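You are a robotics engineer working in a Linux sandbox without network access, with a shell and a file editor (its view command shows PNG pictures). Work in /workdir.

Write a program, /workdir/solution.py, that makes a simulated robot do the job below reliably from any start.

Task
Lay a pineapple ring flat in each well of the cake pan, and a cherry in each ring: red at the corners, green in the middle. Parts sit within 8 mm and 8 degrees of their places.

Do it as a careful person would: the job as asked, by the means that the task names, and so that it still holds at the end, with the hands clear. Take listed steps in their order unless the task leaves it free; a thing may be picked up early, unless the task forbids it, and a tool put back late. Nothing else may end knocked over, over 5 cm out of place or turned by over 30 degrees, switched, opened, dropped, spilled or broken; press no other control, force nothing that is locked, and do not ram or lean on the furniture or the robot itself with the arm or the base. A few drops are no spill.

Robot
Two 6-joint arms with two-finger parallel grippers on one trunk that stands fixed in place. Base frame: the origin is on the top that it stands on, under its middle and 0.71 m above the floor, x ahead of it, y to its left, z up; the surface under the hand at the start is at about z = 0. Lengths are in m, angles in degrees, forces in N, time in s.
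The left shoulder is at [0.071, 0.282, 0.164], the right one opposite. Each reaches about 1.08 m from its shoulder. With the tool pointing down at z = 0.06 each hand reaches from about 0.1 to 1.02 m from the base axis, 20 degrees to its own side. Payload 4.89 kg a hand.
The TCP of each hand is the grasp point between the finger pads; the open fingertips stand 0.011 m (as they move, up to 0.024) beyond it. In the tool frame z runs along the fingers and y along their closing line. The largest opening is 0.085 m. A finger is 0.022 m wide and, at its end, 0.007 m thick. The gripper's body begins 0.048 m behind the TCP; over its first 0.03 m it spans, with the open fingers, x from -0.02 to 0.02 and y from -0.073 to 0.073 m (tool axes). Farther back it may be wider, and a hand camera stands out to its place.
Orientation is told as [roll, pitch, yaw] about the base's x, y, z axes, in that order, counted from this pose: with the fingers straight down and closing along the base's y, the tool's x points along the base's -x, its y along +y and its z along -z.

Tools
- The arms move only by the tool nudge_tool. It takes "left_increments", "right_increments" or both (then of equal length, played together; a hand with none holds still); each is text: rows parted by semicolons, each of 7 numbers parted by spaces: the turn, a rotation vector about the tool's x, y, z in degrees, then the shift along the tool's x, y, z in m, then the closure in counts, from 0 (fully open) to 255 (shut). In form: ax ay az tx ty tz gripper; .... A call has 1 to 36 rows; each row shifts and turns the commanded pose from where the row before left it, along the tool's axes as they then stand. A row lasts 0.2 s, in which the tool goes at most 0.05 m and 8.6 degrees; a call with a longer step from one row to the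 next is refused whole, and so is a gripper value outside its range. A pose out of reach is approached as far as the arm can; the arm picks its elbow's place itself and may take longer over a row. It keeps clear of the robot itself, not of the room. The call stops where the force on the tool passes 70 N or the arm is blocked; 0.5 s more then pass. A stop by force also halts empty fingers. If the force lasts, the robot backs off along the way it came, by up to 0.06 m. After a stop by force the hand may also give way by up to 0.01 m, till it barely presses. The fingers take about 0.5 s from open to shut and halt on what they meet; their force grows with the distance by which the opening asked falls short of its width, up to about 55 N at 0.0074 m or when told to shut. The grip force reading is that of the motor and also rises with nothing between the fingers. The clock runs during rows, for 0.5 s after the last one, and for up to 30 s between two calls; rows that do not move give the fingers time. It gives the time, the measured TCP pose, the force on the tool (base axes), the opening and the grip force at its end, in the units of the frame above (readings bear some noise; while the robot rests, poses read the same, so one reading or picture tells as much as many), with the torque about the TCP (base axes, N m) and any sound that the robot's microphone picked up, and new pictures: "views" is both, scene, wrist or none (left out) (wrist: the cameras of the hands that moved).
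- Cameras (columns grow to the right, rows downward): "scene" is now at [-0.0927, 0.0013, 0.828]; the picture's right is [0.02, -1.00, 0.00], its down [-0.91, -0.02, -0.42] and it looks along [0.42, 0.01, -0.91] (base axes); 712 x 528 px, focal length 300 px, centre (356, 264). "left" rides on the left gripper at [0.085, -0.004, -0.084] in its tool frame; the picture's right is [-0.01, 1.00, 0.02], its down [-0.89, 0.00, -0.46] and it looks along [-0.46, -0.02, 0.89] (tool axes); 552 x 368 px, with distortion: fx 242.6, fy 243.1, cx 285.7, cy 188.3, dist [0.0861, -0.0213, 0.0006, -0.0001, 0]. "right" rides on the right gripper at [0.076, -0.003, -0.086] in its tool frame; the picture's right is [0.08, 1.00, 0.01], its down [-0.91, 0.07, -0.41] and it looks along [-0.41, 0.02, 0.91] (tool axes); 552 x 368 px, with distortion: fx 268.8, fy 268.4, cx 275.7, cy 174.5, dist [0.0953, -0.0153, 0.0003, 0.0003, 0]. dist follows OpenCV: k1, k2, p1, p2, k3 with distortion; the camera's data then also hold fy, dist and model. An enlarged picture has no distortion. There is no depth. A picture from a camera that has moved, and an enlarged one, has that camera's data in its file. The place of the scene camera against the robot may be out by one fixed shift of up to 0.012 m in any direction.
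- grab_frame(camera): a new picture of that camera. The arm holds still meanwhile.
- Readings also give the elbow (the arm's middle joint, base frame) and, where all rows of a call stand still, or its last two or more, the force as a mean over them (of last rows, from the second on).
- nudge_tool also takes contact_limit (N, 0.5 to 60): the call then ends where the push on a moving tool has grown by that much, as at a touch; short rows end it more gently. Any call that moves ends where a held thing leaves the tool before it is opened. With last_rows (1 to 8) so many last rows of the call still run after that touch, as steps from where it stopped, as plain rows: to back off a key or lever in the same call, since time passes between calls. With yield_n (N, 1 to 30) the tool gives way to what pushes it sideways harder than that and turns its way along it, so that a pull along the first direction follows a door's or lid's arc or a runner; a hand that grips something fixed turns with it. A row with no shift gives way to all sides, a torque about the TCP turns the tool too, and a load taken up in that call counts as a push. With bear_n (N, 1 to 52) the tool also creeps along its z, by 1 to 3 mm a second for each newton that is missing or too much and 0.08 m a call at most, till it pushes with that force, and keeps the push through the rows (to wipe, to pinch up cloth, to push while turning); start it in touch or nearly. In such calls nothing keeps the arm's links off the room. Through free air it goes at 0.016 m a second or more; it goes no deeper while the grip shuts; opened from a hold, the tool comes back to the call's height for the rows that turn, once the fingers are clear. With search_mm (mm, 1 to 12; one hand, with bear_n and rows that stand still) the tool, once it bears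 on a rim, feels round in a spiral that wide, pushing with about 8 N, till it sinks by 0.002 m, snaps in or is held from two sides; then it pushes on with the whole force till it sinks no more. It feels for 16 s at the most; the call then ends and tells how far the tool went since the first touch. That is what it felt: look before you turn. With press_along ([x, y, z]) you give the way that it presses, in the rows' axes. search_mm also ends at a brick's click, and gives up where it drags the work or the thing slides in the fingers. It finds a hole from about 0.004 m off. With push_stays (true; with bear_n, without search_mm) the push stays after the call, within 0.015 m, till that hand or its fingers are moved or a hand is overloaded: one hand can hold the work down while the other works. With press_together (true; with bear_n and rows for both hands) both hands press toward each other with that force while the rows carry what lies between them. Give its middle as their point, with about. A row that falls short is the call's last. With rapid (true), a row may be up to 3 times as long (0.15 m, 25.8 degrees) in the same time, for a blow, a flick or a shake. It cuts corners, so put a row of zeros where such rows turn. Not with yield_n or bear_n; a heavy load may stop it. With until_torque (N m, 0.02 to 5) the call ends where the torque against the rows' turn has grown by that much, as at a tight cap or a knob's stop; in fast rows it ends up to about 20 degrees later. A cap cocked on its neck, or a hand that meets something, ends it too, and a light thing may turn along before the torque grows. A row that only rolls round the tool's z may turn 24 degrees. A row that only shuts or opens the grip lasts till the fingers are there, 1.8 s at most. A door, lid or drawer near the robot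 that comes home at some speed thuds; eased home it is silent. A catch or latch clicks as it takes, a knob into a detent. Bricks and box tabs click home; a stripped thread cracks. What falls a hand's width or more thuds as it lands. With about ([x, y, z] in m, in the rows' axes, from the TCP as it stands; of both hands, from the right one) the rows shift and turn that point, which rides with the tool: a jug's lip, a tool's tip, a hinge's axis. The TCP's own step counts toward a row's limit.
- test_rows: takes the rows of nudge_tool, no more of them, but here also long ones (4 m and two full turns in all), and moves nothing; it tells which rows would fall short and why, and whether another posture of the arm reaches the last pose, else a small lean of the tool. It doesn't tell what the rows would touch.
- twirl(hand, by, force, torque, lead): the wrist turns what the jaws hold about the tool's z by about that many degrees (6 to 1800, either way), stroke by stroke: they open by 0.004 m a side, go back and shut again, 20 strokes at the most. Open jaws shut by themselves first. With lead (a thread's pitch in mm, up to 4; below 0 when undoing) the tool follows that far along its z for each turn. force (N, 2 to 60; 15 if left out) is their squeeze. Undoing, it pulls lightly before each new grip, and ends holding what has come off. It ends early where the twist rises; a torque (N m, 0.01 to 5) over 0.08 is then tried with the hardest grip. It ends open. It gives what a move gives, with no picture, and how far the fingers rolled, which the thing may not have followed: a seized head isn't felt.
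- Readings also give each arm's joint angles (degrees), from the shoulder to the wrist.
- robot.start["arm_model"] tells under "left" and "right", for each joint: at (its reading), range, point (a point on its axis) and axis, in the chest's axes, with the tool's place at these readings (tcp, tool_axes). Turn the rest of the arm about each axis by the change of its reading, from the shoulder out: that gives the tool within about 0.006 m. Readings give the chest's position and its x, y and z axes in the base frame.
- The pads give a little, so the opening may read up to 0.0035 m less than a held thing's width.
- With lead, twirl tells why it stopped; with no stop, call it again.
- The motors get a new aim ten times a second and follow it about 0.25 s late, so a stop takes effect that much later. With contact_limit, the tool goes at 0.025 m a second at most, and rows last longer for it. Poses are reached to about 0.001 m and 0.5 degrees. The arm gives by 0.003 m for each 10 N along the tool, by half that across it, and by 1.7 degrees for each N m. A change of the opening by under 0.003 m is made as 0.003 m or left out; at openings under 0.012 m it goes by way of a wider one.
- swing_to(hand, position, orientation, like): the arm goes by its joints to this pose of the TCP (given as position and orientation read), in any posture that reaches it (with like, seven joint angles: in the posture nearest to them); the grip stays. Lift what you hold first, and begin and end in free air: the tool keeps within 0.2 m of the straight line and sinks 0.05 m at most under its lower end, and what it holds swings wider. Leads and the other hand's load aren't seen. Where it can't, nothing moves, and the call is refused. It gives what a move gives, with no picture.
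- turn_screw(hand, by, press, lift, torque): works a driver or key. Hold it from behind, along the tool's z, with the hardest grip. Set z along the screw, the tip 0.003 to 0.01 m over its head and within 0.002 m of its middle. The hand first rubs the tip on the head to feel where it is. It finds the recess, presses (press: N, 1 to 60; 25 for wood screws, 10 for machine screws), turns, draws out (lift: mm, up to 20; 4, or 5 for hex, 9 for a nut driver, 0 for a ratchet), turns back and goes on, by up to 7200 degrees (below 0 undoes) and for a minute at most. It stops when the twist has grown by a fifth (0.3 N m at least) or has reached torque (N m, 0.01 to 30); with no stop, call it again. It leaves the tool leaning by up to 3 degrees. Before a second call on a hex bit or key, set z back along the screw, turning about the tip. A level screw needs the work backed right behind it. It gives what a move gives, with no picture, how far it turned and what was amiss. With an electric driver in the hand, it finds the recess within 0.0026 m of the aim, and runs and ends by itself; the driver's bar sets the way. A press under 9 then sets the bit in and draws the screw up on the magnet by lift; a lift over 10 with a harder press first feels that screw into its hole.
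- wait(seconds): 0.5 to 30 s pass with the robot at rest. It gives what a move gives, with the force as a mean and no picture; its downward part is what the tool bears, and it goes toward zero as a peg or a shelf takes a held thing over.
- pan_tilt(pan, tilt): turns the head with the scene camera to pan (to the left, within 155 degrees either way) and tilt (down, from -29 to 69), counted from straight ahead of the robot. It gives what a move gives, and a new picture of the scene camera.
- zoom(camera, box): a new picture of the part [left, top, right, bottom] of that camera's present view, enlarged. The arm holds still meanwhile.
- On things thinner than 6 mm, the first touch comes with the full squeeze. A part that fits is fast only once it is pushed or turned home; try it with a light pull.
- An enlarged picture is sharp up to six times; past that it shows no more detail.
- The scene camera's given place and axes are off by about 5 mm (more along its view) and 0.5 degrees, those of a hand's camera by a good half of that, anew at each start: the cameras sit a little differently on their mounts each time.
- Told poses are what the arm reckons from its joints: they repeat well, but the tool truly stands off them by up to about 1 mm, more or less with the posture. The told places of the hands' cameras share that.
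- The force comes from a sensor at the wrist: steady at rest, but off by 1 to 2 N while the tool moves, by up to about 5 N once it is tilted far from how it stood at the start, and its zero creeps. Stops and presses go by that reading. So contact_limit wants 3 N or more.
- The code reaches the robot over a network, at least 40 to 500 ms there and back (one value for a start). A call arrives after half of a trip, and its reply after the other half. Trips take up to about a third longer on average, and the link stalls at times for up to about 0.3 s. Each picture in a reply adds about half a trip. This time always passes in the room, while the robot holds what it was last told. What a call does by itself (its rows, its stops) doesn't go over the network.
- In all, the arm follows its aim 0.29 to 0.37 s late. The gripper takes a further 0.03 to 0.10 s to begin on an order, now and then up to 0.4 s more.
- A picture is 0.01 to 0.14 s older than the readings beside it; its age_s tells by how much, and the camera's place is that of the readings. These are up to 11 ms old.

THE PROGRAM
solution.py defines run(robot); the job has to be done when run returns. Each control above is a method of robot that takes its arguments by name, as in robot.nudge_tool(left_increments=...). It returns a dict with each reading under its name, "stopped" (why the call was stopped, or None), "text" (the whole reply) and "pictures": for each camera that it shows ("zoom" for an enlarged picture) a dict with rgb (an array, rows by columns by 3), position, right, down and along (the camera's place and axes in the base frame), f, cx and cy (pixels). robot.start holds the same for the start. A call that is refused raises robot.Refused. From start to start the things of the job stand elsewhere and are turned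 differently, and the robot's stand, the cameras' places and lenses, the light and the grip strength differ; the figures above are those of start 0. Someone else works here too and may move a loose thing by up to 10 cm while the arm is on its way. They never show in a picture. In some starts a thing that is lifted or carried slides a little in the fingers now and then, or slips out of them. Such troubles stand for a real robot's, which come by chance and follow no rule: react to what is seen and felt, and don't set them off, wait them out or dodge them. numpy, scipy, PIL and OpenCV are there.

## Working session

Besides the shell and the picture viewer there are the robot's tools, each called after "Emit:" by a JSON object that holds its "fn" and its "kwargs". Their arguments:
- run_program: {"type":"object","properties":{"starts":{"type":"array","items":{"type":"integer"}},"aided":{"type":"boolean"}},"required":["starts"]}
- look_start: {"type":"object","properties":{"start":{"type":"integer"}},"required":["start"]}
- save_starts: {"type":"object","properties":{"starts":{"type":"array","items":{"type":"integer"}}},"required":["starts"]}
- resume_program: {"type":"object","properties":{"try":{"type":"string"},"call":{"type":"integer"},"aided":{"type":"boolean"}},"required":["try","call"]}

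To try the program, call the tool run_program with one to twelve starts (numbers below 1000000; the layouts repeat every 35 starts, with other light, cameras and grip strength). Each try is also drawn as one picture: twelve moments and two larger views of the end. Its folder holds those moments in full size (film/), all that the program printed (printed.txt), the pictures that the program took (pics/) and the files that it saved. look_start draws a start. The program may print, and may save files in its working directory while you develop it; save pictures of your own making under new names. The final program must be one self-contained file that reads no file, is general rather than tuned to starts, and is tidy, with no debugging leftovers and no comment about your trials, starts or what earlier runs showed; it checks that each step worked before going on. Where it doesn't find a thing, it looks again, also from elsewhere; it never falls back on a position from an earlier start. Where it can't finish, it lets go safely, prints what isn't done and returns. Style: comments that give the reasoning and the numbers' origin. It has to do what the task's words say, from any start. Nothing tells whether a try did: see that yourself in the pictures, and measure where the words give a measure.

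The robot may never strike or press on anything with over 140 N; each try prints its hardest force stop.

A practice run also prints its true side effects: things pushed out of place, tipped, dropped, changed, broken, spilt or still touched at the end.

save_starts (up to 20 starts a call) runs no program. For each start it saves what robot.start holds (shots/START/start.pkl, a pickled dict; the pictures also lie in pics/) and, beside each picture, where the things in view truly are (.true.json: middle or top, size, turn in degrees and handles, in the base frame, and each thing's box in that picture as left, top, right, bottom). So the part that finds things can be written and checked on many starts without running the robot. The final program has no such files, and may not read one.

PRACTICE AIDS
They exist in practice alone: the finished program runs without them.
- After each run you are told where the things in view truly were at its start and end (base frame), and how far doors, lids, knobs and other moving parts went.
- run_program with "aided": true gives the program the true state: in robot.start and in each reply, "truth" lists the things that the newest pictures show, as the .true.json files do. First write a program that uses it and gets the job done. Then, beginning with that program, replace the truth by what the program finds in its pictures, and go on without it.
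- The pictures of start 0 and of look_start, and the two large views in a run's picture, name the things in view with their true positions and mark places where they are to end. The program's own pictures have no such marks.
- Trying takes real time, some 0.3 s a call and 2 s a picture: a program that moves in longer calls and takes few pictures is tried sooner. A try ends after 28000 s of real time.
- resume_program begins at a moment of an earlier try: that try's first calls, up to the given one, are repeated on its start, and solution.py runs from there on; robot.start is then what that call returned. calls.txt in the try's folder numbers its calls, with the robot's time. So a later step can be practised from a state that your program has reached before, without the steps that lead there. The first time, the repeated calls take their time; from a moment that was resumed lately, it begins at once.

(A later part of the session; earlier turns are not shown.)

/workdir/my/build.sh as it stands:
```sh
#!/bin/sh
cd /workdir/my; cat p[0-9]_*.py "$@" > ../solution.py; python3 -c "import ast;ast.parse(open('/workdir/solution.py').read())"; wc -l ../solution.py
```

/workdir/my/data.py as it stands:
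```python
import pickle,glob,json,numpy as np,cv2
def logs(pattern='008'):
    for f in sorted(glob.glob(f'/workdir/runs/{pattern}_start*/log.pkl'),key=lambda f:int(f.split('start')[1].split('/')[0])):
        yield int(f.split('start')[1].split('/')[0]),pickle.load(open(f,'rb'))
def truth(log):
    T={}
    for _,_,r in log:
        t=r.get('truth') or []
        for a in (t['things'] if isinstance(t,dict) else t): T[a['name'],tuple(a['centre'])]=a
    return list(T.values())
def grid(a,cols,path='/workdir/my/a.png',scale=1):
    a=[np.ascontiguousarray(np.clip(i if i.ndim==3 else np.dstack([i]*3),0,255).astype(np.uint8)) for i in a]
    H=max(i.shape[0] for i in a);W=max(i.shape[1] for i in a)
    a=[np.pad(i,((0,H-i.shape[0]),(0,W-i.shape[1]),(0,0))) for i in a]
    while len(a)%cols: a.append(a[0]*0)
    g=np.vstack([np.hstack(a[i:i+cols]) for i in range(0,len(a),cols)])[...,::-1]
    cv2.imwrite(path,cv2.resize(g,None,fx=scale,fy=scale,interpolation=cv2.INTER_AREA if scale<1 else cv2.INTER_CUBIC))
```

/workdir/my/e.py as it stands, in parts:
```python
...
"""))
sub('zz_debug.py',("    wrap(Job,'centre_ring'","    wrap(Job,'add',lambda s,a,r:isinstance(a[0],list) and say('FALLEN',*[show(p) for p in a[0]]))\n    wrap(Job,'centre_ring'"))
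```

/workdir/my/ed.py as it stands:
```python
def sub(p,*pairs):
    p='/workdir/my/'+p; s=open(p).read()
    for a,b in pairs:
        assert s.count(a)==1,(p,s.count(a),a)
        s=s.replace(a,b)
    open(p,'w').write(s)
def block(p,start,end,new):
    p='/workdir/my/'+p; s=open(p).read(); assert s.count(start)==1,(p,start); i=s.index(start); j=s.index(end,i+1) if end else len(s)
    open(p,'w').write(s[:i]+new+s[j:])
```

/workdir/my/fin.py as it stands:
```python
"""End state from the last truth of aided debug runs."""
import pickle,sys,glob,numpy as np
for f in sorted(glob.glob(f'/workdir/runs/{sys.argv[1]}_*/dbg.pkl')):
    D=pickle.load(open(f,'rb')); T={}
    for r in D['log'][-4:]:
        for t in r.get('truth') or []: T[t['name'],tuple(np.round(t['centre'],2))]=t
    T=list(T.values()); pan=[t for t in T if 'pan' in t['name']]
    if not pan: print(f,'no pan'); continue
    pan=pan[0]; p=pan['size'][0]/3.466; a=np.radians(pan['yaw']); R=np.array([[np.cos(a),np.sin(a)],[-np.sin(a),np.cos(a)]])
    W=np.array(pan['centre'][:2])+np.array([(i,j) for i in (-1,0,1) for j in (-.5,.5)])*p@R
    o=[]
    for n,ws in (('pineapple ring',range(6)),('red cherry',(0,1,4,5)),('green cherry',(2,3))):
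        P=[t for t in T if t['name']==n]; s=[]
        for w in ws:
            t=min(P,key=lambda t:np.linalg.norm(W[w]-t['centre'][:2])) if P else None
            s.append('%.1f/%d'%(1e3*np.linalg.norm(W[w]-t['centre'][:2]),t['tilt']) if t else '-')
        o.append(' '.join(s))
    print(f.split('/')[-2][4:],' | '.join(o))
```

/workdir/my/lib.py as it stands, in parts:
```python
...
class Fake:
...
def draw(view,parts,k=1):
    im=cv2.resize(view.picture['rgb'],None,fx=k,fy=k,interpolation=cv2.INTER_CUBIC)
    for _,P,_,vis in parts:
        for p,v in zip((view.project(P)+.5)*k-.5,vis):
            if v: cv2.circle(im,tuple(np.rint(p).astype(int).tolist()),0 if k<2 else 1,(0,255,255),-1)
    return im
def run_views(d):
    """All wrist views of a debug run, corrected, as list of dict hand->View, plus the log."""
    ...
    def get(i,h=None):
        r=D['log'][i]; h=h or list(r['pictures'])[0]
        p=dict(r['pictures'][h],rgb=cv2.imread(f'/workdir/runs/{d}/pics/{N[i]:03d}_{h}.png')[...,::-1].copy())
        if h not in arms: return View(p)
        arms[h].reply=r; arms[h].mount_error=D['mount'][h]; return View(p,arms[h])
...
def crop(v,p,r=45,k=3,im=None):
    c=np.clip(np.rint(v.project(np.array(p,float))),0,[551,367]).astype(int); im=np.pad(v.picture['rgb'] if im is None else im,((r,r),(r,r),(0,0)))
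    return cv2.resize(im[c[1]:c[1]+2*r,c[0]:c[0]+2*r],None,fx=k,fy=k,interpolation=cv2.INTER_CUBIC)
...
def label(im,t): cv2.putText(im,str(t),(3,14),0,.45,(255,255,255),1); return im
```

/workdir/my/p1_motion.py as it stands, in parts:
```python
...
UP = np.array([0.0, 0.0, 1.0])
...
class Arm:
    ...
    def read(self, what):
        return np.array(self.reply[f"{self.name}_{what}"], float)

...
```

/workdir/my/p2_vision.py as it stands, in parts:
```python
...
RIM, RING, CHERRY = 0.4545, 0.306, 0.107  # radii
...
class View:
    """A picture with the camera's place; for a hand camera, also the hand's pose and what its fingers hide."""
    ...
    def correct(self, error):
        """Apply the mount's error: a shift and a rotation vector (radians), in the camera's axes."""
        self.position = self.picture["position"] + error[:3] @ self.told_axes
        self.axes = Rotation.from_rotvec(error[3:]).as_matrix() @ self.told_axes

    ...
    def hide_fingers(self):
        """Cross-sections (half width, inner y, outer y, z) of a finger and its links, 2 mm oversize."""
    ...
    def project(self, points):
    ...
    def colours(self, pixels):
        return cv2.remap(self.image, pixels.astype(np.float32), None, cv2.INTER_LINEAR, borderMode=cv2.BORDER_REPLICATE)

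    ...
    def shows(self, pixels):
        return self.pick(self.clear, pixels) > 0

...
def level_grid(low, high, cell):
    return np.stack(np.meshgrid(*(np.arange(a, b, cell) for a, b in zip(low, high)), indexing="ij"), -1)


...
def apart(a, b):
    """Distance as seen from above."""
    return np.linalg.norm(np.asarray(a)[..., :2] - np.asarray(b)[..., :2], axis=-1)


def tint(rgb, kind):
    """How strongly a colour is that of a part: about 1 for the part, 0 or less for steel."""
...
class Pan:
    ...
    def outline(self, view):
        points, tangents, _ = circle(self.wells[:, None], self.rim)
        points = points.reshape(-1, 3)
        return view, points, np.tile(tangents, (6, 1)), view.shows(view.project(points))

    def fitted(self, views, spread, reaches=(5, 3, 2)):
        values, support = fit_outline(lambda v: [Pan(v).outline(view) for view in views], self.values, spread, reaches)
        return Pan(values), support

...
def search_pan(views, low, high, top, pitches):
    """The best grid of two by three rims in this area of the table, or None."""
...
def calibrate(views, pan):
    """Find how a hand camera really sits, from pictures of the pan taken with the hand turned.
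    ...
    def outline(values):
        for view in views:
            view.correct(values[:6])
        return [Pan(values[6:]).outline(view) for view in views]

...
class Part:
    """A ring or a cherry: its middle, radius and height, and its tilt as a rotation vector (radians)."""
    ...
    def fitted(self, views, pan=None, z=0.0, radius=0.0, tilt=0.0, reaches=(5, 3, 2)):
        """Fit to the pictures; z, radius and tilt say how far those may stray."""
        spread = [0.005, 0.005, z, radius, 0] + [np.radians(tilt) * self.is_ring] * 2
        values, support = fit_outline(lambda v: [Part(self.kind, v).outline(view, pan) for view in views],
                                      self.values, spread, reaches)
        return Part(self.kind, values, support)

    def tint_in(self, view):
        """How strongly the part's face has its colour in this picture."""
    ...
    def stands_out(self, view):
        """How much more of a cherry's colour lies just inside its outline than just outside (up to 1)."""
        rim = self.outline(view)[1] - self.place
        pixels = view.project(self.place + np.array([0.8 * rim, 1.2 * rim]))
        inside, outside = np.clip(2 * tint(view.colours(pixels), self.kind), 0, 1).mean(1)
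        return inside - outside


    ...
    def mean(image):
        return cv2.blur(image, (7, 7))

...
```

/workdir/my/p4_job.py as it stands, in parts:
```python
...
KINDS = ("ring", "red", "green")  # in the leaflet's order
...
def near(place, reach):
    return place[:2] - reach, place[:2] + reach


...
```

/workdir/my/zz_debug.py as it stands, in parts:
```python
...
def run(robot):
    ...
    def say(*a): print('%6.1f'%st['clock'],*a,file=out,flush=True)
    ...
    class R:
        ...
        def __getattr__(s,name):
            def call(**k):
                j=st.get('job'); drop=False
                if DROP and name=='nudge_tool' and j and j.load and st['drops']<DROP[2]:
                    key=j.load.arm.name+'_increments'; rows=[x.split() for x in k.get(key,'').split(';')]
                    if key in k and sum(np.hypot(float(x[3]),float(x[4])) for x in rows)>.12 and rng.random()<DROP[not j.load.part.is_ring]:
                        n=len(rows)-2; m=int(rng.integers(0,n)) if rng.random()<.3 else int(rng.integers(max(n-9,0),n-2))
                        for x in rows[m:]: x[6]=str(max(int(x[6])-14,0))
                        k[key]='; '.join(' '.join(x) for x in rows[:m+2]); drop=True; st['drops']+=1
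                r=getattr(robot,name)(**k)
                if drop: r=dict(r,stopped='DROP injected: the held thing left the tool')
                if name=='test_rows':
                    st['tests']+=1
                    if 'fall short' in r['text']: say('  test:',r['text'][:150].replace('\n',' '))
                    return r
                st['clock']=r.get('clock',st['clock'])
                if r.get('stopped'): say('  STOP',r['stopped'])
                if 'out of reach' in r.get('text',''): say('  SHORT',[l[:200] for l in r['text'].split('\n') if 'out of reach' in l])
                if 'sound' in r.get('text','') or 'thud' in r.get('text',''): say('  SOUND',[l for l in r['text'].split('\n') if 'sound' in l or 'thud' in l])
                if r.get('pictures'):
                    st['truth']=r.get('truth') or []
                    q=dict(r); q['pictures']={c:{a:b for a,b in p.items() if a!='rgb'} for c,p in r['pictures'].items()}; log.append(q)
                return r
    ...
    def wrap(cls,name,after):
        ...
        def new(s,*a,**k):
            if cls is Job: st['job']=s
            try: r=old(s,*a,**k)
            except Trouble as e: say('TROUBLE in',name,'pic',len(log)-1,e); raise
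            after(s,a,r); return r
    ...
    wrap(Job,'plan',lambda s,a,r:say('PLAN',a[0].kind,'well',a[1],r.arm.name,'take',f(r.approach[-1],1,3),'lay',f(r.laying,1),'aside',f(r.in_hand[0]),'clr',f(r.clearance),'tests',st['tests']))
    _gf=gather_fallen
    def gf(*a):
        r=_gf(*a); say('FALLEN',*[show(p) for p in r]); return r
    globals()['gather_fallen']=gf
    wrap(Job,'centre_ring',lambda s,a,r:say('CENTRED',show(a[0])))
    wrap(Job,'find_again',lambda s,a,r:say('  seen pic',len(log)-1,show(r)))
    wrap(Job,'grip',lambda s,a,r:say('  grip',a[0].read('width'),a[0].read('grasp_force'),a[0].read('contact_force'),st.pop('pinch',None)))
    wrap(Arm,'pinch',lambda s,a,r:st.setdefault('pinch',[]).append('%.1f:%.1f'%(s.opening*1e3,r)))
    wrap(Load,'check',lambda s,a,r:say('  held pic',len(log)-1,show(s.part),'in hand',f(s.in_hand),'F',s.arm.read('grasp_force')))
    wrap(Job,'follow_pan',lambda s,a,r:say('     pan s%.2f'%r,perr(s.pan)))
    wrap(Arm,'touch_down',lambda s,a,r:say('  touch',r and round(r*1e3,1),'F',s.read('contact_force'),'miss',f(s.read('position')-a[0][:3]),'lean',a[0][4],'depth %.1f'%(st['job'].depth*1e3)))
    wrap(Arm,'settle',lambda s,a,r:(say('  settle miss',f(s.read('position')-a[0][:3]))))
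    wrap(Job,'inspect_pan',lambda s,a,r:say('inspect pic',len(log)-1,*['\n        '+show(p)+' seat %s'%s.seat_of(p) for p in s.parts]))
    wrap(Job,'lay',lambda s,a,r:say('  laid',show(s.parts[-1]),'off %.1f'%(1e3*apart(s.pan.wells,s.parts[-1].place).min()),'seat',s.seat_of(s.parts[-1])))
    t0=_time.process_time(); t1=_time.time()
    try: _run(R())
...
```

View /workdir/runs/034_start2112/film.png

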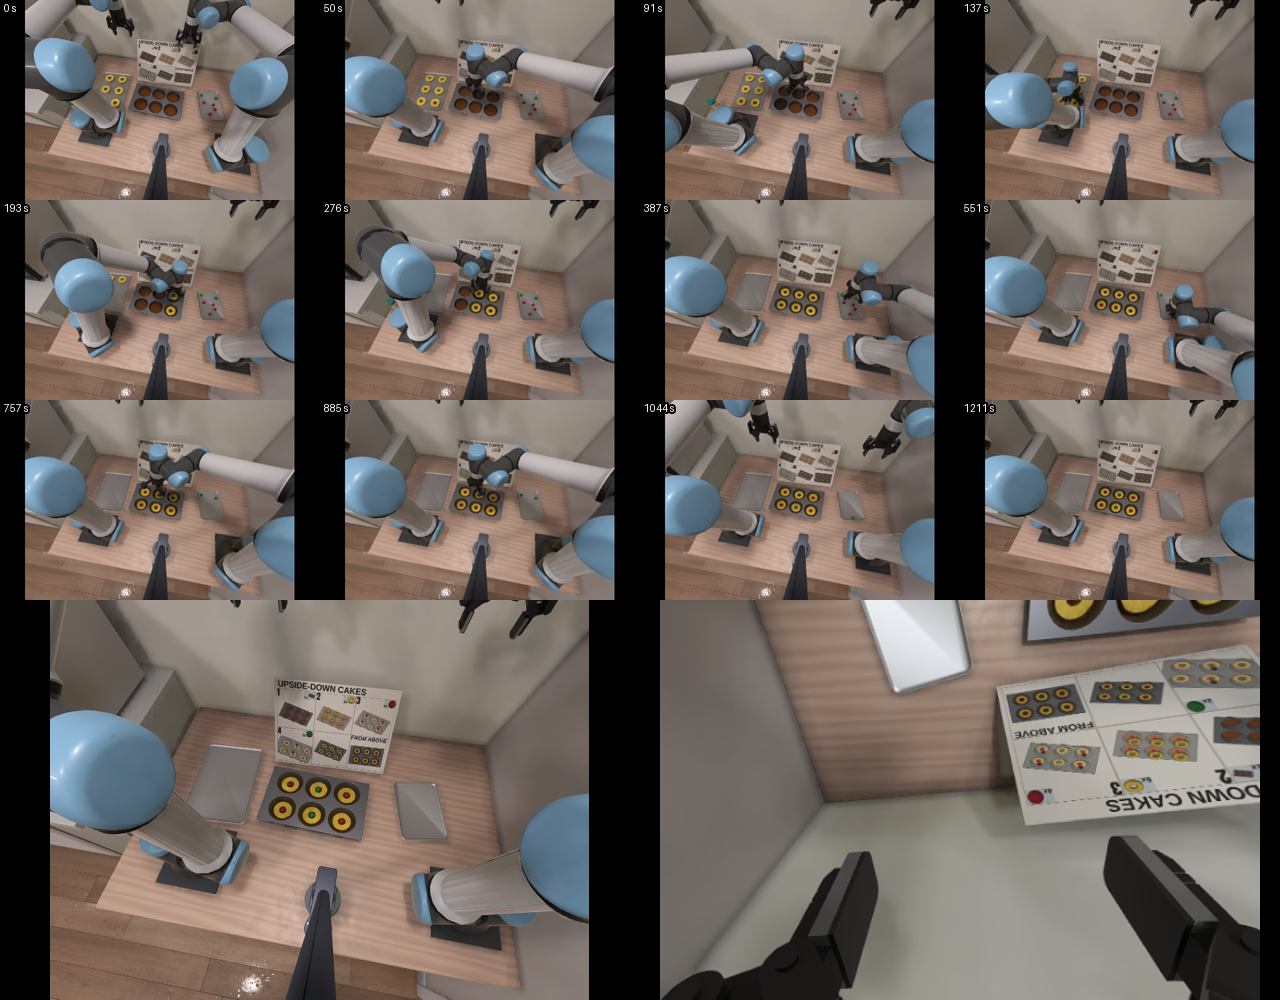

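```bash
cd /workdir/my; cat > up.py <<'E'
"""Each cherry at the end of unaided runs, from the most overhead of the last four pictures; offsets by picture."""
from lib import *
import json
def load(f):
    J=json.load(open(f[:-4]+'.json')); J=J.get('camera',J) if isinstance(J.get('camera'),dict) else J
    return View(dict(J,position=np.array(J['position']),rgb=cv2.imread(f)[...,::-1].copy()))
rows=[]
for d in sorted(glob.glob(f'/workdir/runs/{sys.argv[1]}_*')):
    V=[load(f) for f in sorted(glob.glob(d+'/pics/*.png'))[-4:]]
    pan=search_pan(V,(0.02,-.42),(.65,.42),.028,np.arange(.078,.117,.003)); e,pan,s=calibrate(V,pan)
    ims=[];off=[]
    for w in pan.wells:
        r=Part('ring',[*w[:2],pan.top-.023,RING*pan.pitch,.013]).fitted(V,pan,z=.003,radius=.001,reaches=(8,5,3,2)); off.append(apart(r.place,w)*1e3)
        P=r.place+UP*.0115*pan.pitch/.097
        def crop_(v):
            g=level_grid(*near(P,.017),.00034)[:100,:100]; return v.colours(v.project(np.dstack([g,np.full(g.shape[:2],P[2])])))
        C=sorted(((apart(v.position,P)/(v.position[2]-P[2])+3*(np.max([tint(crop_(v),k) for k in KINDS],0)<.25).mean(),i) for i,v in enumerate(V)))
        ims.append((255*(crop_(V[C[0][1]])/255)**.65).astype(np.uint8))
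    print(d[-4:],'%.2f'%s,np.round(off,1)); label(ims[0],d[-4:]); rows.append(np.hstack(ims+[np.zeros((100,10,3),np.uint8)]))
h=len(rows)//2
cv2.imwrite('a.png',np.hstack([np.vstack(rows[:h]),np.vstack(rows[h:2*h])])[...,::-1])
E
python3 up.py 034
```

```text
2100 0.84 [0.4 1.4 0.3 1.8 1.3 0.3]
2102 0.92 [0.9 1.8 0.4 0.7 1.3 1.4]
2103 0.89 [1.3 0.3 1.8 1.2 0.5 1.6]
2105 0.90 [0.2 1.  0.8 0.7 0.7 0.7]
2108 0.91 [1.1 1.5 4.3 1.9 0.8 1.5]
2109 0.86 [0.7 0.6 1.5 1.8 1.1 0.7]
2112 0.85 [0.7 1.3 1.8 2.4 1.6 0.4]
2114 0.90 [1.9 2.5 3.1 2.7 1.8 3.4]
2116 0.86 [1.3 0.3 1.4 1.1 1.5 0.3]
2119 0.89 [1.6 0.7 2.8 1.  1.6 3.9]
2122 0.78 [0.4 0.5 0.3 1.7 0.2 1.3]
2134 0.81 [0.  0.9 1.6 0.7 2.  0.2]
```

View /workdir/my/a.png

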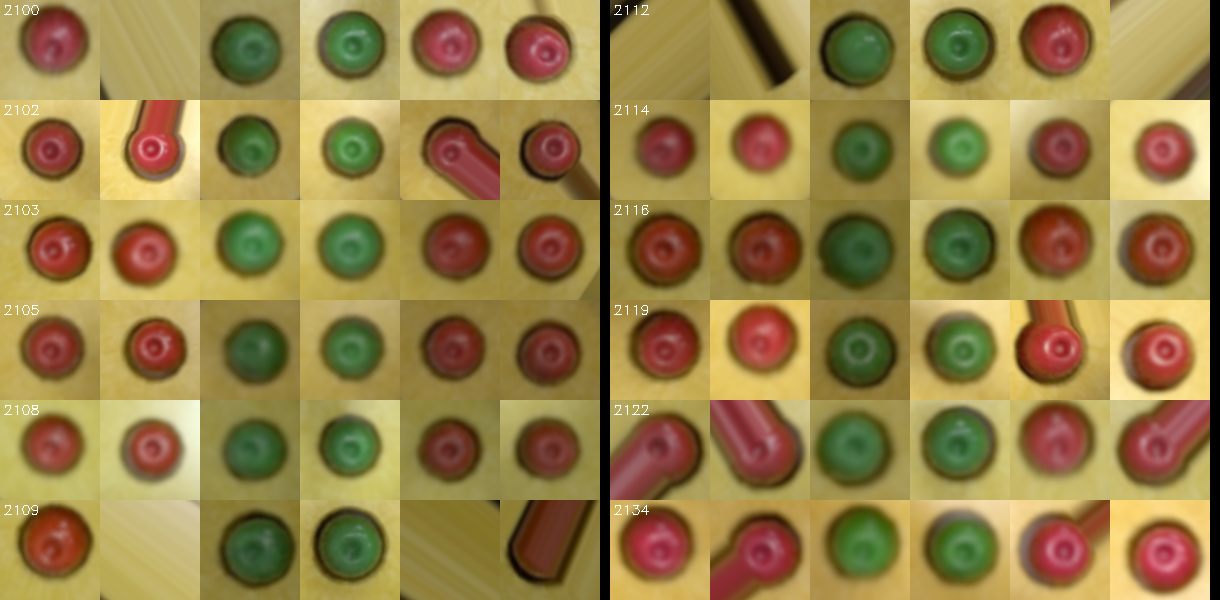

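```bash
cd /workdir/my; cat > up2.py <<'E'
from lib import *
import json
def load(f):
    J=json.load(open(f[:-4]+'.json')); J=J.get('camera',J) if isinstance(J.get('camera'),dict) else J
    return View(dict(J,position=np.array(J['position']),rgb=cv2.imread(f)[...,::-1].copy()))
B=[]
for d in sys.argv[1:]:
    V=[load(f) for f in sorted(glob.glob(f'/workdir/runs/{d}/pics/*.png'))[-4:]]
    pan=search_pan(V,(0.02,-.42),(.65,.42),.028,np.arange(.078,.117,.003)); e,pan,s=calibrate(V,pan); rows=[]
    for v in V:
        ims=[]
        for w in pan.wells:
            P=w-UP*.011; g=level_grid(*near(P,.017),.0004)[:84,:84]; px=v.project(np.dstack([g,np.full(g.shape[:2],P[2])]))
            ims.append((255*(v.colours(px)/255)**.65*v.shows(px)[...,None]).astype(np.uint8))
        rows.append(np.hstack(ims+[np.full((84,8,3),255,np.uint8)]))
    B.append(label(np.vstack(rows),d[-4:]))
cv2.imwrite('a.png',np.hstack(B)[...,::-1])
E
python3 up2.py 034_start2112 034_start2109 034_start2100
```

```text
(no output)
```

View /workdir/my/a.png

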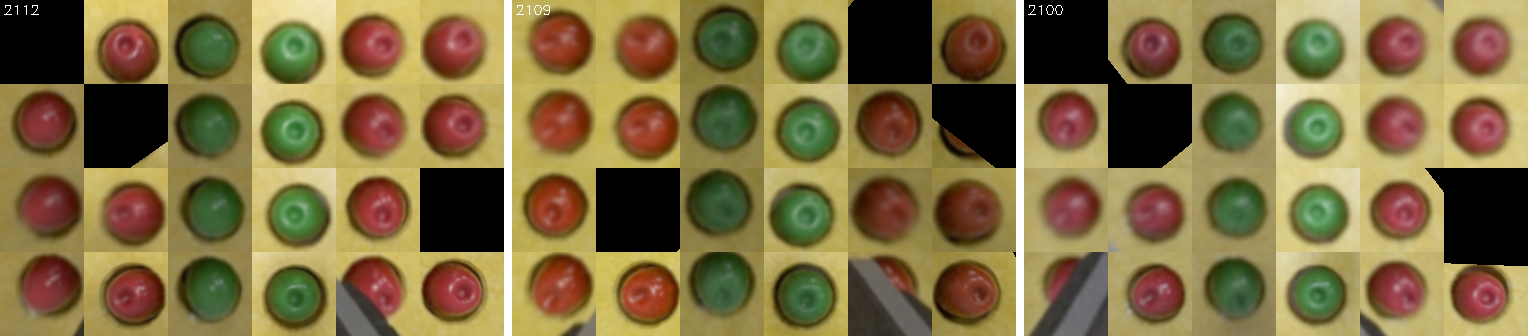

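```bash
cd /workdir/my; python3 - <<'E'
from ed import *
sub('zz_debug.py',("""append('%.1f:%.1f'%(s.opening*1e3,r)))""","""append('%.1f:%.1f:%.1f'%(s.opening*1e3,r,s.read('position')[2]*1e3)))"""),
("""say('TROUBLE in',name,'pic',len(log)-1,e); raise""","""say('TROUBLE in',name,'pic',len(log)-1,e,st.pop('pinch','')); raise"""))
E
./build.sh zz_debug.py
```

```text
1515 ../solution.py
```

Emit:
{"fn": "run_program", "kwargs": {"starts": [2112,2100,2105,2122], "aided": true}}

```text
start 2112: the program ran to its end; ended at 750 s after 317 calls; force stops 0; side effects: none; picture: runs/035_start2112/film.png
truly, at the start (base frame, m): grey cake pan middle [0.31, 0.084, 0.01], turned -92.0 degrees; pineapple ring middle [0.245, 0.372, 0.003], turned 140.0 degrees; pineapple ring middle [0.339, 0.478, 0.003], turned -173.0 degrees; pineapple ring middle [0.345, 0.378, 0.003], turned -126.0 degrees; pineapple ring middle [0.44, 0.483, 0.003], turned -79.0 degrees; pineapple ring middle [0.446, 0.384, 0.003], turned -32.0 degrees; red cherry middle [0.281, -0.287, 0.007], turned -6.0 degrees; green cherry middle [0.414, -0.328, 0.007], turned 166.0 degrees; red cherry middle [0.323, -0.32, 0.007], turned 111.0 degrees; red cherry middle [0.355, -0.309, 0.007], turned -101.0 degrees; green cherry middle [0.419, -0.224, 0.007], turned -84.0 degrees; red cherry middle [0.362, -0.243, 0.007], turned 14.0 degrees; cake leaflet middle [0.569, 0.064, 0.124], turned -88.0 degrees; large steel tray middle [0.342, 0.428, -0.004], turned -87.0 degrees; small steel tray middle [0.356, -0.287, -0.004], turned -80.0 degrees
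truly, at the end (base frame, m): grey cake pan middle [0.311, 0.085, 0.01], turned -92.0 degrees; pineapple ring middle [0.363, 0.081, 0.004], turned 78.0 degrees; pineapple ring middle [0.257, -0.018, 0.004], turned 140.0 degrees; pineapple ring middle [0.263, 0.19, 0.004], turned -173.0 degrees; pineapple ring middle [0.36, -0.02, 0.004], turned -126.0 degrees; pineapple ring middle [0.368, 0.188, 0.004], turned -79.0 degrees; pineapple ring middle [0.259, 0.085, 0.004], turned -31.0 degrees; red cherry middle [0.368, 0.189, 0.007], turned -7.0 degrees; green cherry middle [0.364, 0.083, 0.007], turned 164.0 degrees; red cherry middle [0.36, -0.019, 0.007], turned 109.0 degrees; red cherry middle [0.256, -0.016, 0.007], turned -100.0 degrees; green cherry middle [0.261, 0.086, 0.007], turned -102.0 degrees; red cherry middle [0.262, 0.191, 0.007], turned 14.0 degrees
Done: each well holds its ring and its cherry.

start 2100: the program ran to its end; ended at 795 s after 329 calls; force stops 0; side effects: none; picture: runs/035_start2100/film.png
truly, at the start (base frame, m): grey cake pan middle [0.281, 0.027, 0.016], turned -83.0 degrees; pineapple ring middle [0.216, 0.424, 0.01], turned 95.0 degrees; pineapple ring middle [0.224, 0.33, 0.01], turned 142.0 degrees; pineapple ring middle [0.3, 0.431, 0.01], turned -171.0 degrees; pineapple ring middle [0.308, 0.338, 0.01], turned -124.0 degrees; pineapple ring middle [0.383, 0.439, 0.01], turned -77.0 degrees; pineapple ring middle [0.392, 0.345, 0.01], turned -30.0 degrees; red cherry middle [0.284, -0.345, 0.013], turned -78.0 degrees; green cherry middle [0.239, -0.212, 0.013], turned -114.0 degrees; red cherry middle [0.28, -0.245, 0.013], turned -29.0 degrees; red cherry middle [0.323, -0.251,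 0.013], turned 83.0 degrees; green cherry middle [0.208, -0.28, 0.013], turned 21.0 degrees; red cherry middle [0.234, -0.307, 0.013], turned -95.0 degrees; lid middle [0.542, 0.289, 0.1], turned 101.0 degrees; tea tin middle [0.542, 0.289, 0.052], turned 101.0 degrees; cake leaflet middle [0.566, -0.074, 0.124], turned -92.0 degrees
truly, at the end (base frame, m): grey cake pan middle [0.281, 0.027, 0.016], turned -83.0 degrees; pineapple ring middle [0.318, 0.13, 0.01], turned 94.0 degrees; pineapple ring middle [0.233, 0.02, 0.01], turned 141.0 degrees; pineapple ring middle [0.219, 0.117, 0.01], turned -171.0 degrees; pineapple ring middle [0.343, -0.064, 0.01], turned -123.0 degrees; pineapple ring middle [0.33, 0.034, 0.01], turned -75.0 degrees; pineapple ring middle [0.247, -0.077, 0.01], turned -30.0 degrees; red cherry middle [0.246, -0.077, 0.013], turned -77.0 degrees; green cherry middle [0.33, 0.035, 0.013], turned -114.0 degrees; red cherry middle [0.319, 0.13, 0.013], turned -27.0 degrees; red cherry middle [0.221, 0.117, 0.013], turned 84.0 degrees; green cherry middle [0.234, 0.021, 0.013], turned 19.0 degrees; red cherry middle [0.344, -0.063, 0.013], turned -96.0 degrees
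Looking again: the fingers got no hold on a red cherry
Done: each well holds its ring and its cherry.

start 2105: the program ran to its end; ended at 681 s after 315 calls; force stops 0; side effects: none; picture: runs/035_start2105/film.png
truly, at the start (base frame, m): grey cake pan middle [0.315, -0.008, 0.007], turned -129.0 degrees; pineapple ring middle [0.202, 0.338, 0.002], turned 93.0 degrees; pineapple ring middle [0.207, 0.246, 0.002], turned 140.0 degrees; pineapple ring middle [0.295, 0.343, 0.002], turned -173.0 degrees; pineapple ring middle [0.301, 0.252, 0.002], turned -126.0 degrees; pineapple ring middle [0.389, 0.348, 0.002], turned -79.0 degrees; pineapple ring middle [0.394, 0.257, 0.002], turned -32.0 degrees; red cherry middle [0.252, -0.337, 0.005], turned -140.0 degrees; green cherry middle [0.196, -0.275, 0.005], turned -179.0 degrees; red cherry middle [0.29, -0.307, 0.005], turned 115.0 degrees; red cherry middle [0.324, -0.329, 0.005], turned 179.0 degrees; green cherry middle [0.32, -0.257, 0.005], turned 92.0 degrees; red cherry middle [0.246, -0.279, 0.005], turned 127.0 degrees; lid middle [0.558, 0.422, 0.08], turned -41.0 degrees; stoneware crock middle [0.434, -0.281, 0.044], turned 27.0 degrees; spice jar middle [0.558, 0.422, 0.039], turned -41.0 degrees
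truly, at the end (base frame, m): grey cake pan middle [0.315, -0.009, 0.007], turned -129.0 degrees; pineapple ring middle [0.338, 0.088, 0.002], turned 93.0 degrees; pineapple ring middle [0.406, 0.033, 0.002], turned 139.0 degrees; pineapple ring middle [0.35, -0.038, 0.002], turned -173.0 degrees; pineapple ring middle [0.293, -0.106, 0.002], turned -125.0 degrees; pineapple ring middle [0.281, 0.019, 0.002], turned -78.0 degrees; pineapple ring middle [0.225, -0.052, 0.002], turned -33.0 degrees; red cherry middle [0.292, -0.105, 0.005], turned -141.0 degrees; green cherry middle [0.349, -0.037, 0.005], turned -178.0 degrees; red cherry middle [0.339, 0.089, 0.005], turned 115.0 degrees; red cherry middle [0.224, -0.05, 0.005], turned 177.0 degrees; green cherry middle [0.281, 0.019, 0.005], turned 91.0 degrees; red cherry middle [0.406, 0.033, 0.005], turned 126.0 degrees
Done: each well holds its ring and its cherry.

start 2122: the program ran to its end; ended at 848 s after 350 calls; force stops 0; side effects: none; picture: runs/035_start2122/film.png
truly, at the start (base frame, m): grey cake pan middle [0.359, 0.033, 0.017], turned 83.0 degrees; pineapple ring middle [0.253, 0.359, 0.011], turned 145.0 degrees; pineapple ring middle [0.343, 0.476, 0.011], turned -168.0 degrees; pineapple ring middle [0.359, 0.375, 0.011], turned -121.0 degrees; pineapple ring middle [0.449, 0.491, 0.011], turned -74.0 degrees; pineapple ring middle [0.464, 0.391, 0.011], turned -27.0 degrees; red cherry middle [0.453, -0.27, 0.014], turned -66.0 degrees; green cherry middle [0.399, -0.257, 0.014], turned 71.0 degrees; red cherry middle [0.328, -0.355, 0.014], turned 48.0 degrees; red cherry middle [0.445, -0.335, 0.014], turned 81.0 degrees; green cherry middle [0.33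, -0.276, 0.014], turned -50.0 degrees; red cherry middle [0.411, -0.31, 0.014], turned 178.0 degrees; lid middle [0.641, -0.333, 0.114], turned 94.0 degrees; tea tin middle [0.641, -0.333, 0.06], turned 94.0 degrees; cake leaflet middle [0.659, 0.125, 0.134], turned -80.0 degrees; small steel tray middle [0.403, -0.299, 0.003], turned -89.0 degrees
truly, at the end (base frame, m): grey cake pan middle [0.359, 0.033, 0.017], turned 83.0 degrees; pineapple ring middle [0.304, 0.04, 0.011], turned 98.0 degrees; pineapple ring middle [0.4, -0.082, 0.011], turned 150.0 degrees; pineapple ring middle [0.428, 0.135, 0.011], turned 178.0 degrees; pineapple ring middle [0.291, -0.07, 0.011], turned -120.0 degrees; pineapple ring middle [0.319, 0.15, 0.011], turned -66.0 degrees; pineapple ring middle [0.413, 0.026, 0.011], turned -24.0 degrees; red cherry middle [0.318, 0.151, 0.014], turned -67.0 degrees; green cherry middle [0.305, 0.038, 0.014], turned 69.0 degrees; red cherry middle [0.4, -0.083, 0.014], turned 48.0 degrees; red cherry middle [0.291, -0.07, 0.014], turned 79.0 degrees; green cherry middle [0.412, 0.025, 0.014], turned -50.0 degrees; red cherry middle [0.428, 0.136, 0.014], turned 177.0 degrees
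Looking again: a pineapple ring is not where it was
Done: each well holds its ring and its cherry.
```

```bash
cd /workdir/my; ./build.sh; python3 fin.py 035; for d in ../runs/035_*; do echo "== $d"; grep -n "TROUBLE\|SOUND" $d/dbg.txt | cut -c1-300; done; grep -n "ttilt [1-9]" ../runs/035_*/dbg.txt | grep -v ring | cut -c9-170 | head -20
```

```text
1436 ../solution.py
start2100 2.1/0 1.1/0 1.1/0 1.4/0 3.0/0 2.2/0 | 0.3/0 1.9/0 2.3/0 3.1/0 | 1.1/0 2.3/0
start2105 1.6/0 1.1/0 0.5/0 1.1/0 2.0/0 0.6/0 | 2.8/0 1.1/0 0.6/0 1.9/0 | 0.5/0 0.5/0
start2112 0.3/0 2.7/0 1.9/0 2.3/0 2.1/0 1.2/0 | 1.7/0 3.5/0 0.2/0 1.3/0 | 1.7/0 1.5/0
start2122 0.5/0 1.8/0 0.4/0 1.1/0 1.9/0 2.5/0 | 1.4/0 1.8/0 2.4/0 3.4/0 | 1.7/0 1.6/0
== ../runs/035_start2100
116: 366.9 TROUBLE in grip pic 53 the fingers got no hold on a red cherry ['20.4:0.3:39.7', '20.1:0.1:40.8']
== ../runs/035_start2105
== ../runs/035_start2112
== ../runs/035_start2122
109: 351.4 TROUBLE in find_again pic 52 a pineapple ring is not where it was 
110: 351.4 TROUBLE in lay pic 52 a pineapple ring is not where it was 
035_start2112/dbg.txt:170: 580.0   held pic 73 red [359.3, -20.6, 53.0] r10.8 h19.9 tilt0.0 s0.94 err [1.3, -0.6, -1.0] ttilt 1 in hand [0.6, -0.1, 27.5] F 2.7
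035_start2112/dbg.txt:172: 582.0   held pic 74 red [361.2, -20.2, 39.4] r10.8 h19.9 tilt0.0 s0.62 err [1.2, -0.2, -0.6] ttilt 1 in hand [1.0, -0.1, 27.5] F 2.8
```

```bash
cd /workdir/my; sed -n 110,116p ../runs/035_start2100/dbg.txt | grep -v STOP | cut -c1-150; sed -n 103,109p ../runs/035_start2122/dbg.txt | cut -c1-150; python3 - <<'E'
import glob,re
for f in sorted(glob.glob('/workdir/runs/035_*/dbg.txt')):
    for l in open(f):
        m=re.search(r'PLAN (\w+)',l)
        if m: kind=m[1]
        m=re.search(r'settle miss \[\S+ \S+ (\S+)\]',l)
        if m: miss=m[1]
        m=re.search(r"  grip (\S+) (\S+) \[.*?\] (\[.*\])",l)
        if m and kind!='ring':
            P=[tuple(map(float,x.split(':'))) for x in eval(m[3])]; print(miss,'|',' '.join('%d'%round(10*(p[2]-P[0][2])) for p in P),end=';  ')
    print()
E
cat > t35.py <<'E'
from lib import *
import json
def load(f):
    J=json.load(open(f[:-4]+'.json')); J=J.get('camera',J) if isinstance(J.get('camera'),dict) else J
    return View(dict(J,position=np.array(J['position']),rgb=cv2.imread(f)[...,::-1].copy()))
ims=[]
for f in sorted(glob.glob('/workdir/runs/034_start2112/pics/*right.png')):
    v=load(f); n=int(f.split('/')[-1][:3])
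    if n>50 and v.position[2]<.2:
        ims.append(label(cv2.resize((255*(v.picture['rgb'][130:300,200:370]/255)**.7).astype(np.uint8),(120,120),interpolation=cv2.INTER_AREA),n))
D,get=run_views('035_start2122'); ims.append(cv2.resize(get(52).picture['rgb'][30:330,130:430],(120,120),interpolation=cv2.INTER_AREA))
ims+=[0*ims[0]]*(-len(ims)%11)
cv2.imwrite('a.png',np.vstack([np.hstack(ims[i:i+11]) for i in range(0,len(ims),11)])[...,::-1])
E
python3 t35.py
```

```text
 344.5 PLAN red well 4 right take [0.28, -0.244, 0.086, 45.0, 0.0] lay [45.0, 0.0] aside 0.0 clr 10.0 tests 32
 349.3   seen pic 52 red [279.7, -244.1, 12.1] r10.1 h18.9 tilt0.0 s1.00 err [-0.3, 0.9, -0.9] ttilt 0
 351.4   seen pic 53 red [280.0, -244.3, 12.1] r10.1 h18.9 tilt0.0 s1.00 err [0.0, 0.7, -0.9] ttilt 0
 355.9   touch 3.5 F [ 0.5 -0.7  0.5] miss [0.3, 0.9, 8.8] lean 0.0 depth 29.1
 363.1   settle miss [0.0, 0.5, -0.4]
 366.9 TROUBLE in grip pic 53 the fingers got no hold on a red cherry ['20.4:0.3:39.7', '20.1:0.1:40.8']
 340.6   held pic 50 ring [319.0, 151.3, 61.9] r32.1 h13.1 tilt4.6 s0.00 err [-109.0, 16.3, 50.9] ttilt 0 in hand [-6.4, 0.6, 16.0] F 0.1
 340.6      pan s0.84 pan [357.4, 35.0, 35.1] yaw82.4 pitch108.8 err [-1.6, 2.0, 0.1]
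 342.5   held pic 51 ring [318.3, 150.2, 49.1] r32.1 h13.1 tilt4.6 s0.00 err [-109.7, 15.2, 38.1] ttilt 0 in hand [-6.4, 0.6, 16.0] F 0.0
 342.5      pan s0.82 pan [357.5, 34.7, 35.1] yaw82.4 pitch108.8 err [-1.5, 1.7, 0.1]
 346.3   touch None F [ 1.4  0.  -1.4] miss [0.4, -0.4, -0.4] lean 50.0 depth 32.1
 351.4      pan s0.85 pan [357.3, 35.1, 35.1] yaw82.4 pitch108.8 err [-1.7, 2.1, 0.1]
 351.4 TROUBLE in find_again pic 52 a pineapple ring is not where it was 
-0.1 | 0 -1 0;  -0.1 | 0 0 0 0 0 1 0 -1;  -0.0 | 0 0 0 -1 -1 -1 1 0 0;  0.0 | 0 0 -1 -1 -2 -2 -3;  -0.1 | 0 0 0 1 2 3 3;  -0.4 | 0 3 2 3 2 2 2;  
0.2 | 0 0 0 0 0 0 0 0 0 0;  -0.2 | 0 -1 -2 -2 -3 -1 1 0;  -0.3 | 0 -1 -2 -2 -3 -3 -3 -3 -3;  0.6 | 0 -4 -2 -3 -3 -4 -3 -2 -3 -3;  0.3 | 0 -1 -2 -2 -3 -3;  -0.3 | 0 -1 -1 7 7 7 6 7 7 7;  
0.3 | 0 0 -1 -2 -2 -2 -3;  0.3 | 0 -1 -2 -3 -4 -4 -4 -5;  0.1 | 0 0 -1 -1 6 5 5 5 4 4 3;  0.3 | 0 0 0 -1 -2 -2 -3 -4 -5 -5;  -0.1 | 0 0 0 0 -1 0 -1 -1 -2 -2;  -0.9 | 0 0 0 0 0 0 0 0 0;  
0.1 | 0 0 0 -1 0 1 0;  -0.2 | 0 -1 6 6 5 5 5 5;  -0.2 | 0 -1 -1 -1 -1 -1;  -0.2 | 0 -1 -2 -2 -3 -2 -2 -2;  -0.6 | 0 0 0 0 1 0 0 1;  0.2 | 0 0 -1 -1 -1 -2;  
```

View /workdir/my/a.png

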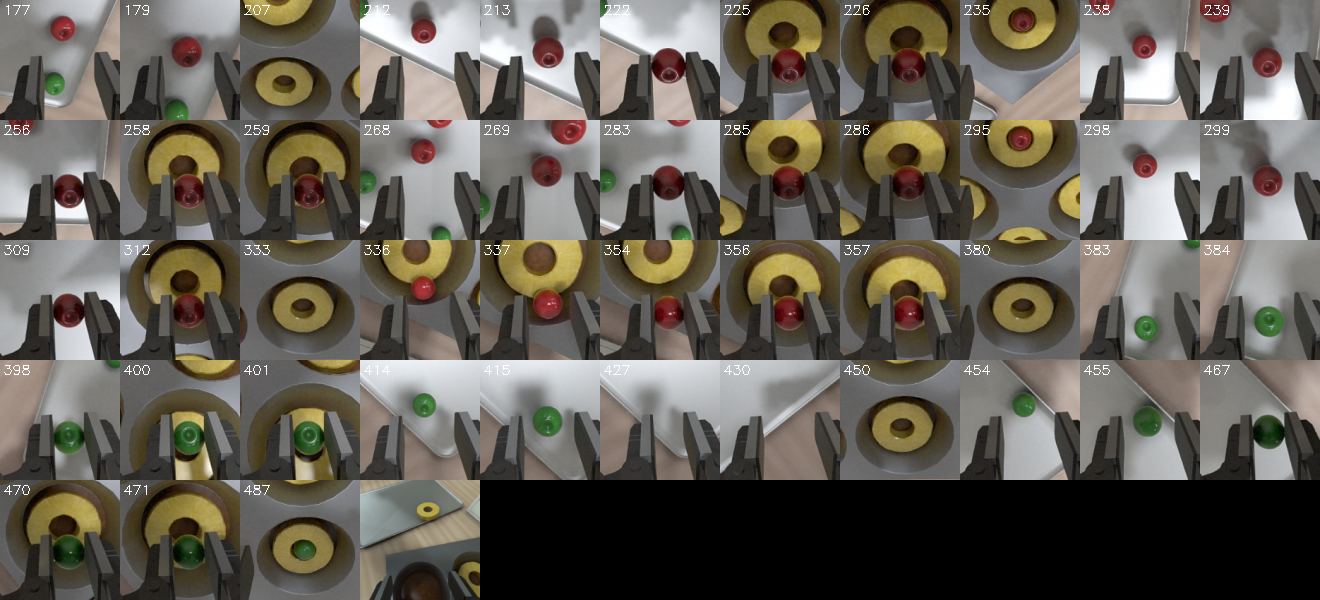

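```bash
cd /workdir/my; cat > t36.py <<'E'
from lib import *
import json
D,get=run_views('035_start2112'); ref=get(73); arm=ref.arm
Rc=ref.told_axes@ref.tool; pc=(np.array(ref.picture['position'])-ref.tcp)@ref.tool
def load(n,w=.0195):
    f=f'/workdir/runs/034_start2112/pics/{n}_right.png'
    J=json.load(open(f[:-4]+'.json')); J=J.get('camera',J) if isinstance(J.get('camera'),dict) else J
    v=View(dict(J,position=np.array(J['position']),rgb=cv2.imread(f)[...,::-1].copy())); v.correct(arm.mount_error)
    v.tool=v.told_axes.T@Rc; v.tcp=np.array(J['position'])-v.tool@pc; v.opening=w; v.hide_fingers(); return v
ims=[]
for n in (309,312):
    v=load(n)
    for x in (-.001,0,.001):
        e=Part('red',[*v.tcp+v.tool@[x,0,.0275],.0108,.0199]); s=e.fitted([v],reaches=(3,2)); print(n,x,'sup %.2f tint %.2f exp tint %.2f out %.2f'%(s.support,s.tint_in(v),e.tint_in(v),e.stands_out(v)),(s.place-v.tcp)@v.tool*1e3)
    ims.append(crop(v,e.place,46,4,draw(v,[s.outline(v)])))
ims.append(load(427).picture['rgb'])
cv2.imwrite('a.png',np.hstack(ims)[...,::-1])
E
python3 t36.py; grep "cal right" ../runs/035_start2112/dbg.txt | cut -c100-; ls ../runs/034_start2112/pics | grep -c png;  awk '$2>935 && $2<1020' ../runs/034_start2112/calls.txt | tr '\n' ';' | sed 's/nudge_tool//g; s/ s / /g' | cut -c1-900
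```

```text
309 -0.001 sup 0.17 tint 0.67 exp tint 0.58 out 0.24 [-1.88  2.16 27.34]
309 0 sup 0.28 tint 0.61 exp tint 0.59 out 0.19 [ 0.94 -1.81 27.67]
309 0.001 sup 0.17 tint 0.61 exp tint 0.60 out 0.18 [ 1.06 -1.77 27.51]
312 -0.001 sup 0.29 tint 0.89 exp tint 0.80 out 0.21 [-2.84  0.17 27.17]
312 0 sup 0.29 tint 0.75 exp tint 0.77 out 0.16 [ 1.03  0.56 27.68]
312 0.001 sup 0.53 tint 0.79 exp tint 0.81 out 0.19 [ 0.87 -0.   27.48]
 [0.7, -0.9, -0.5] sugar 0.10
175
337 937.0 ;338 938.7 ;339 940.3 ;340 941.9 ;341 943.7 ;342 945.8 ;343 947.6 ;344 949.6 ;345 951.6 ;346 953.7 ;347 955.7 ;348 958.1 ;349 958.5 test_rows;350 962.5 ;351 964.5 ;352 969.3 ;353 971.0 ;354 972.6 ;355 974.2 ;356 977.5 ;357 978.9 ;358 980.9 ;359 982.9 ;360 983.3 test_rows;361 983.6 test_rows;362 991.6 ;363 994.0 ;364 996.2 ;365 1000.8 ;366 1003.3 ;367 1004.9 ;368 1006.9 ;369 1009.0 ;370 1011.0 ;371 1013.0 ;372 1015.0 ;373 1017.1 ;374 1019.1 ;
```

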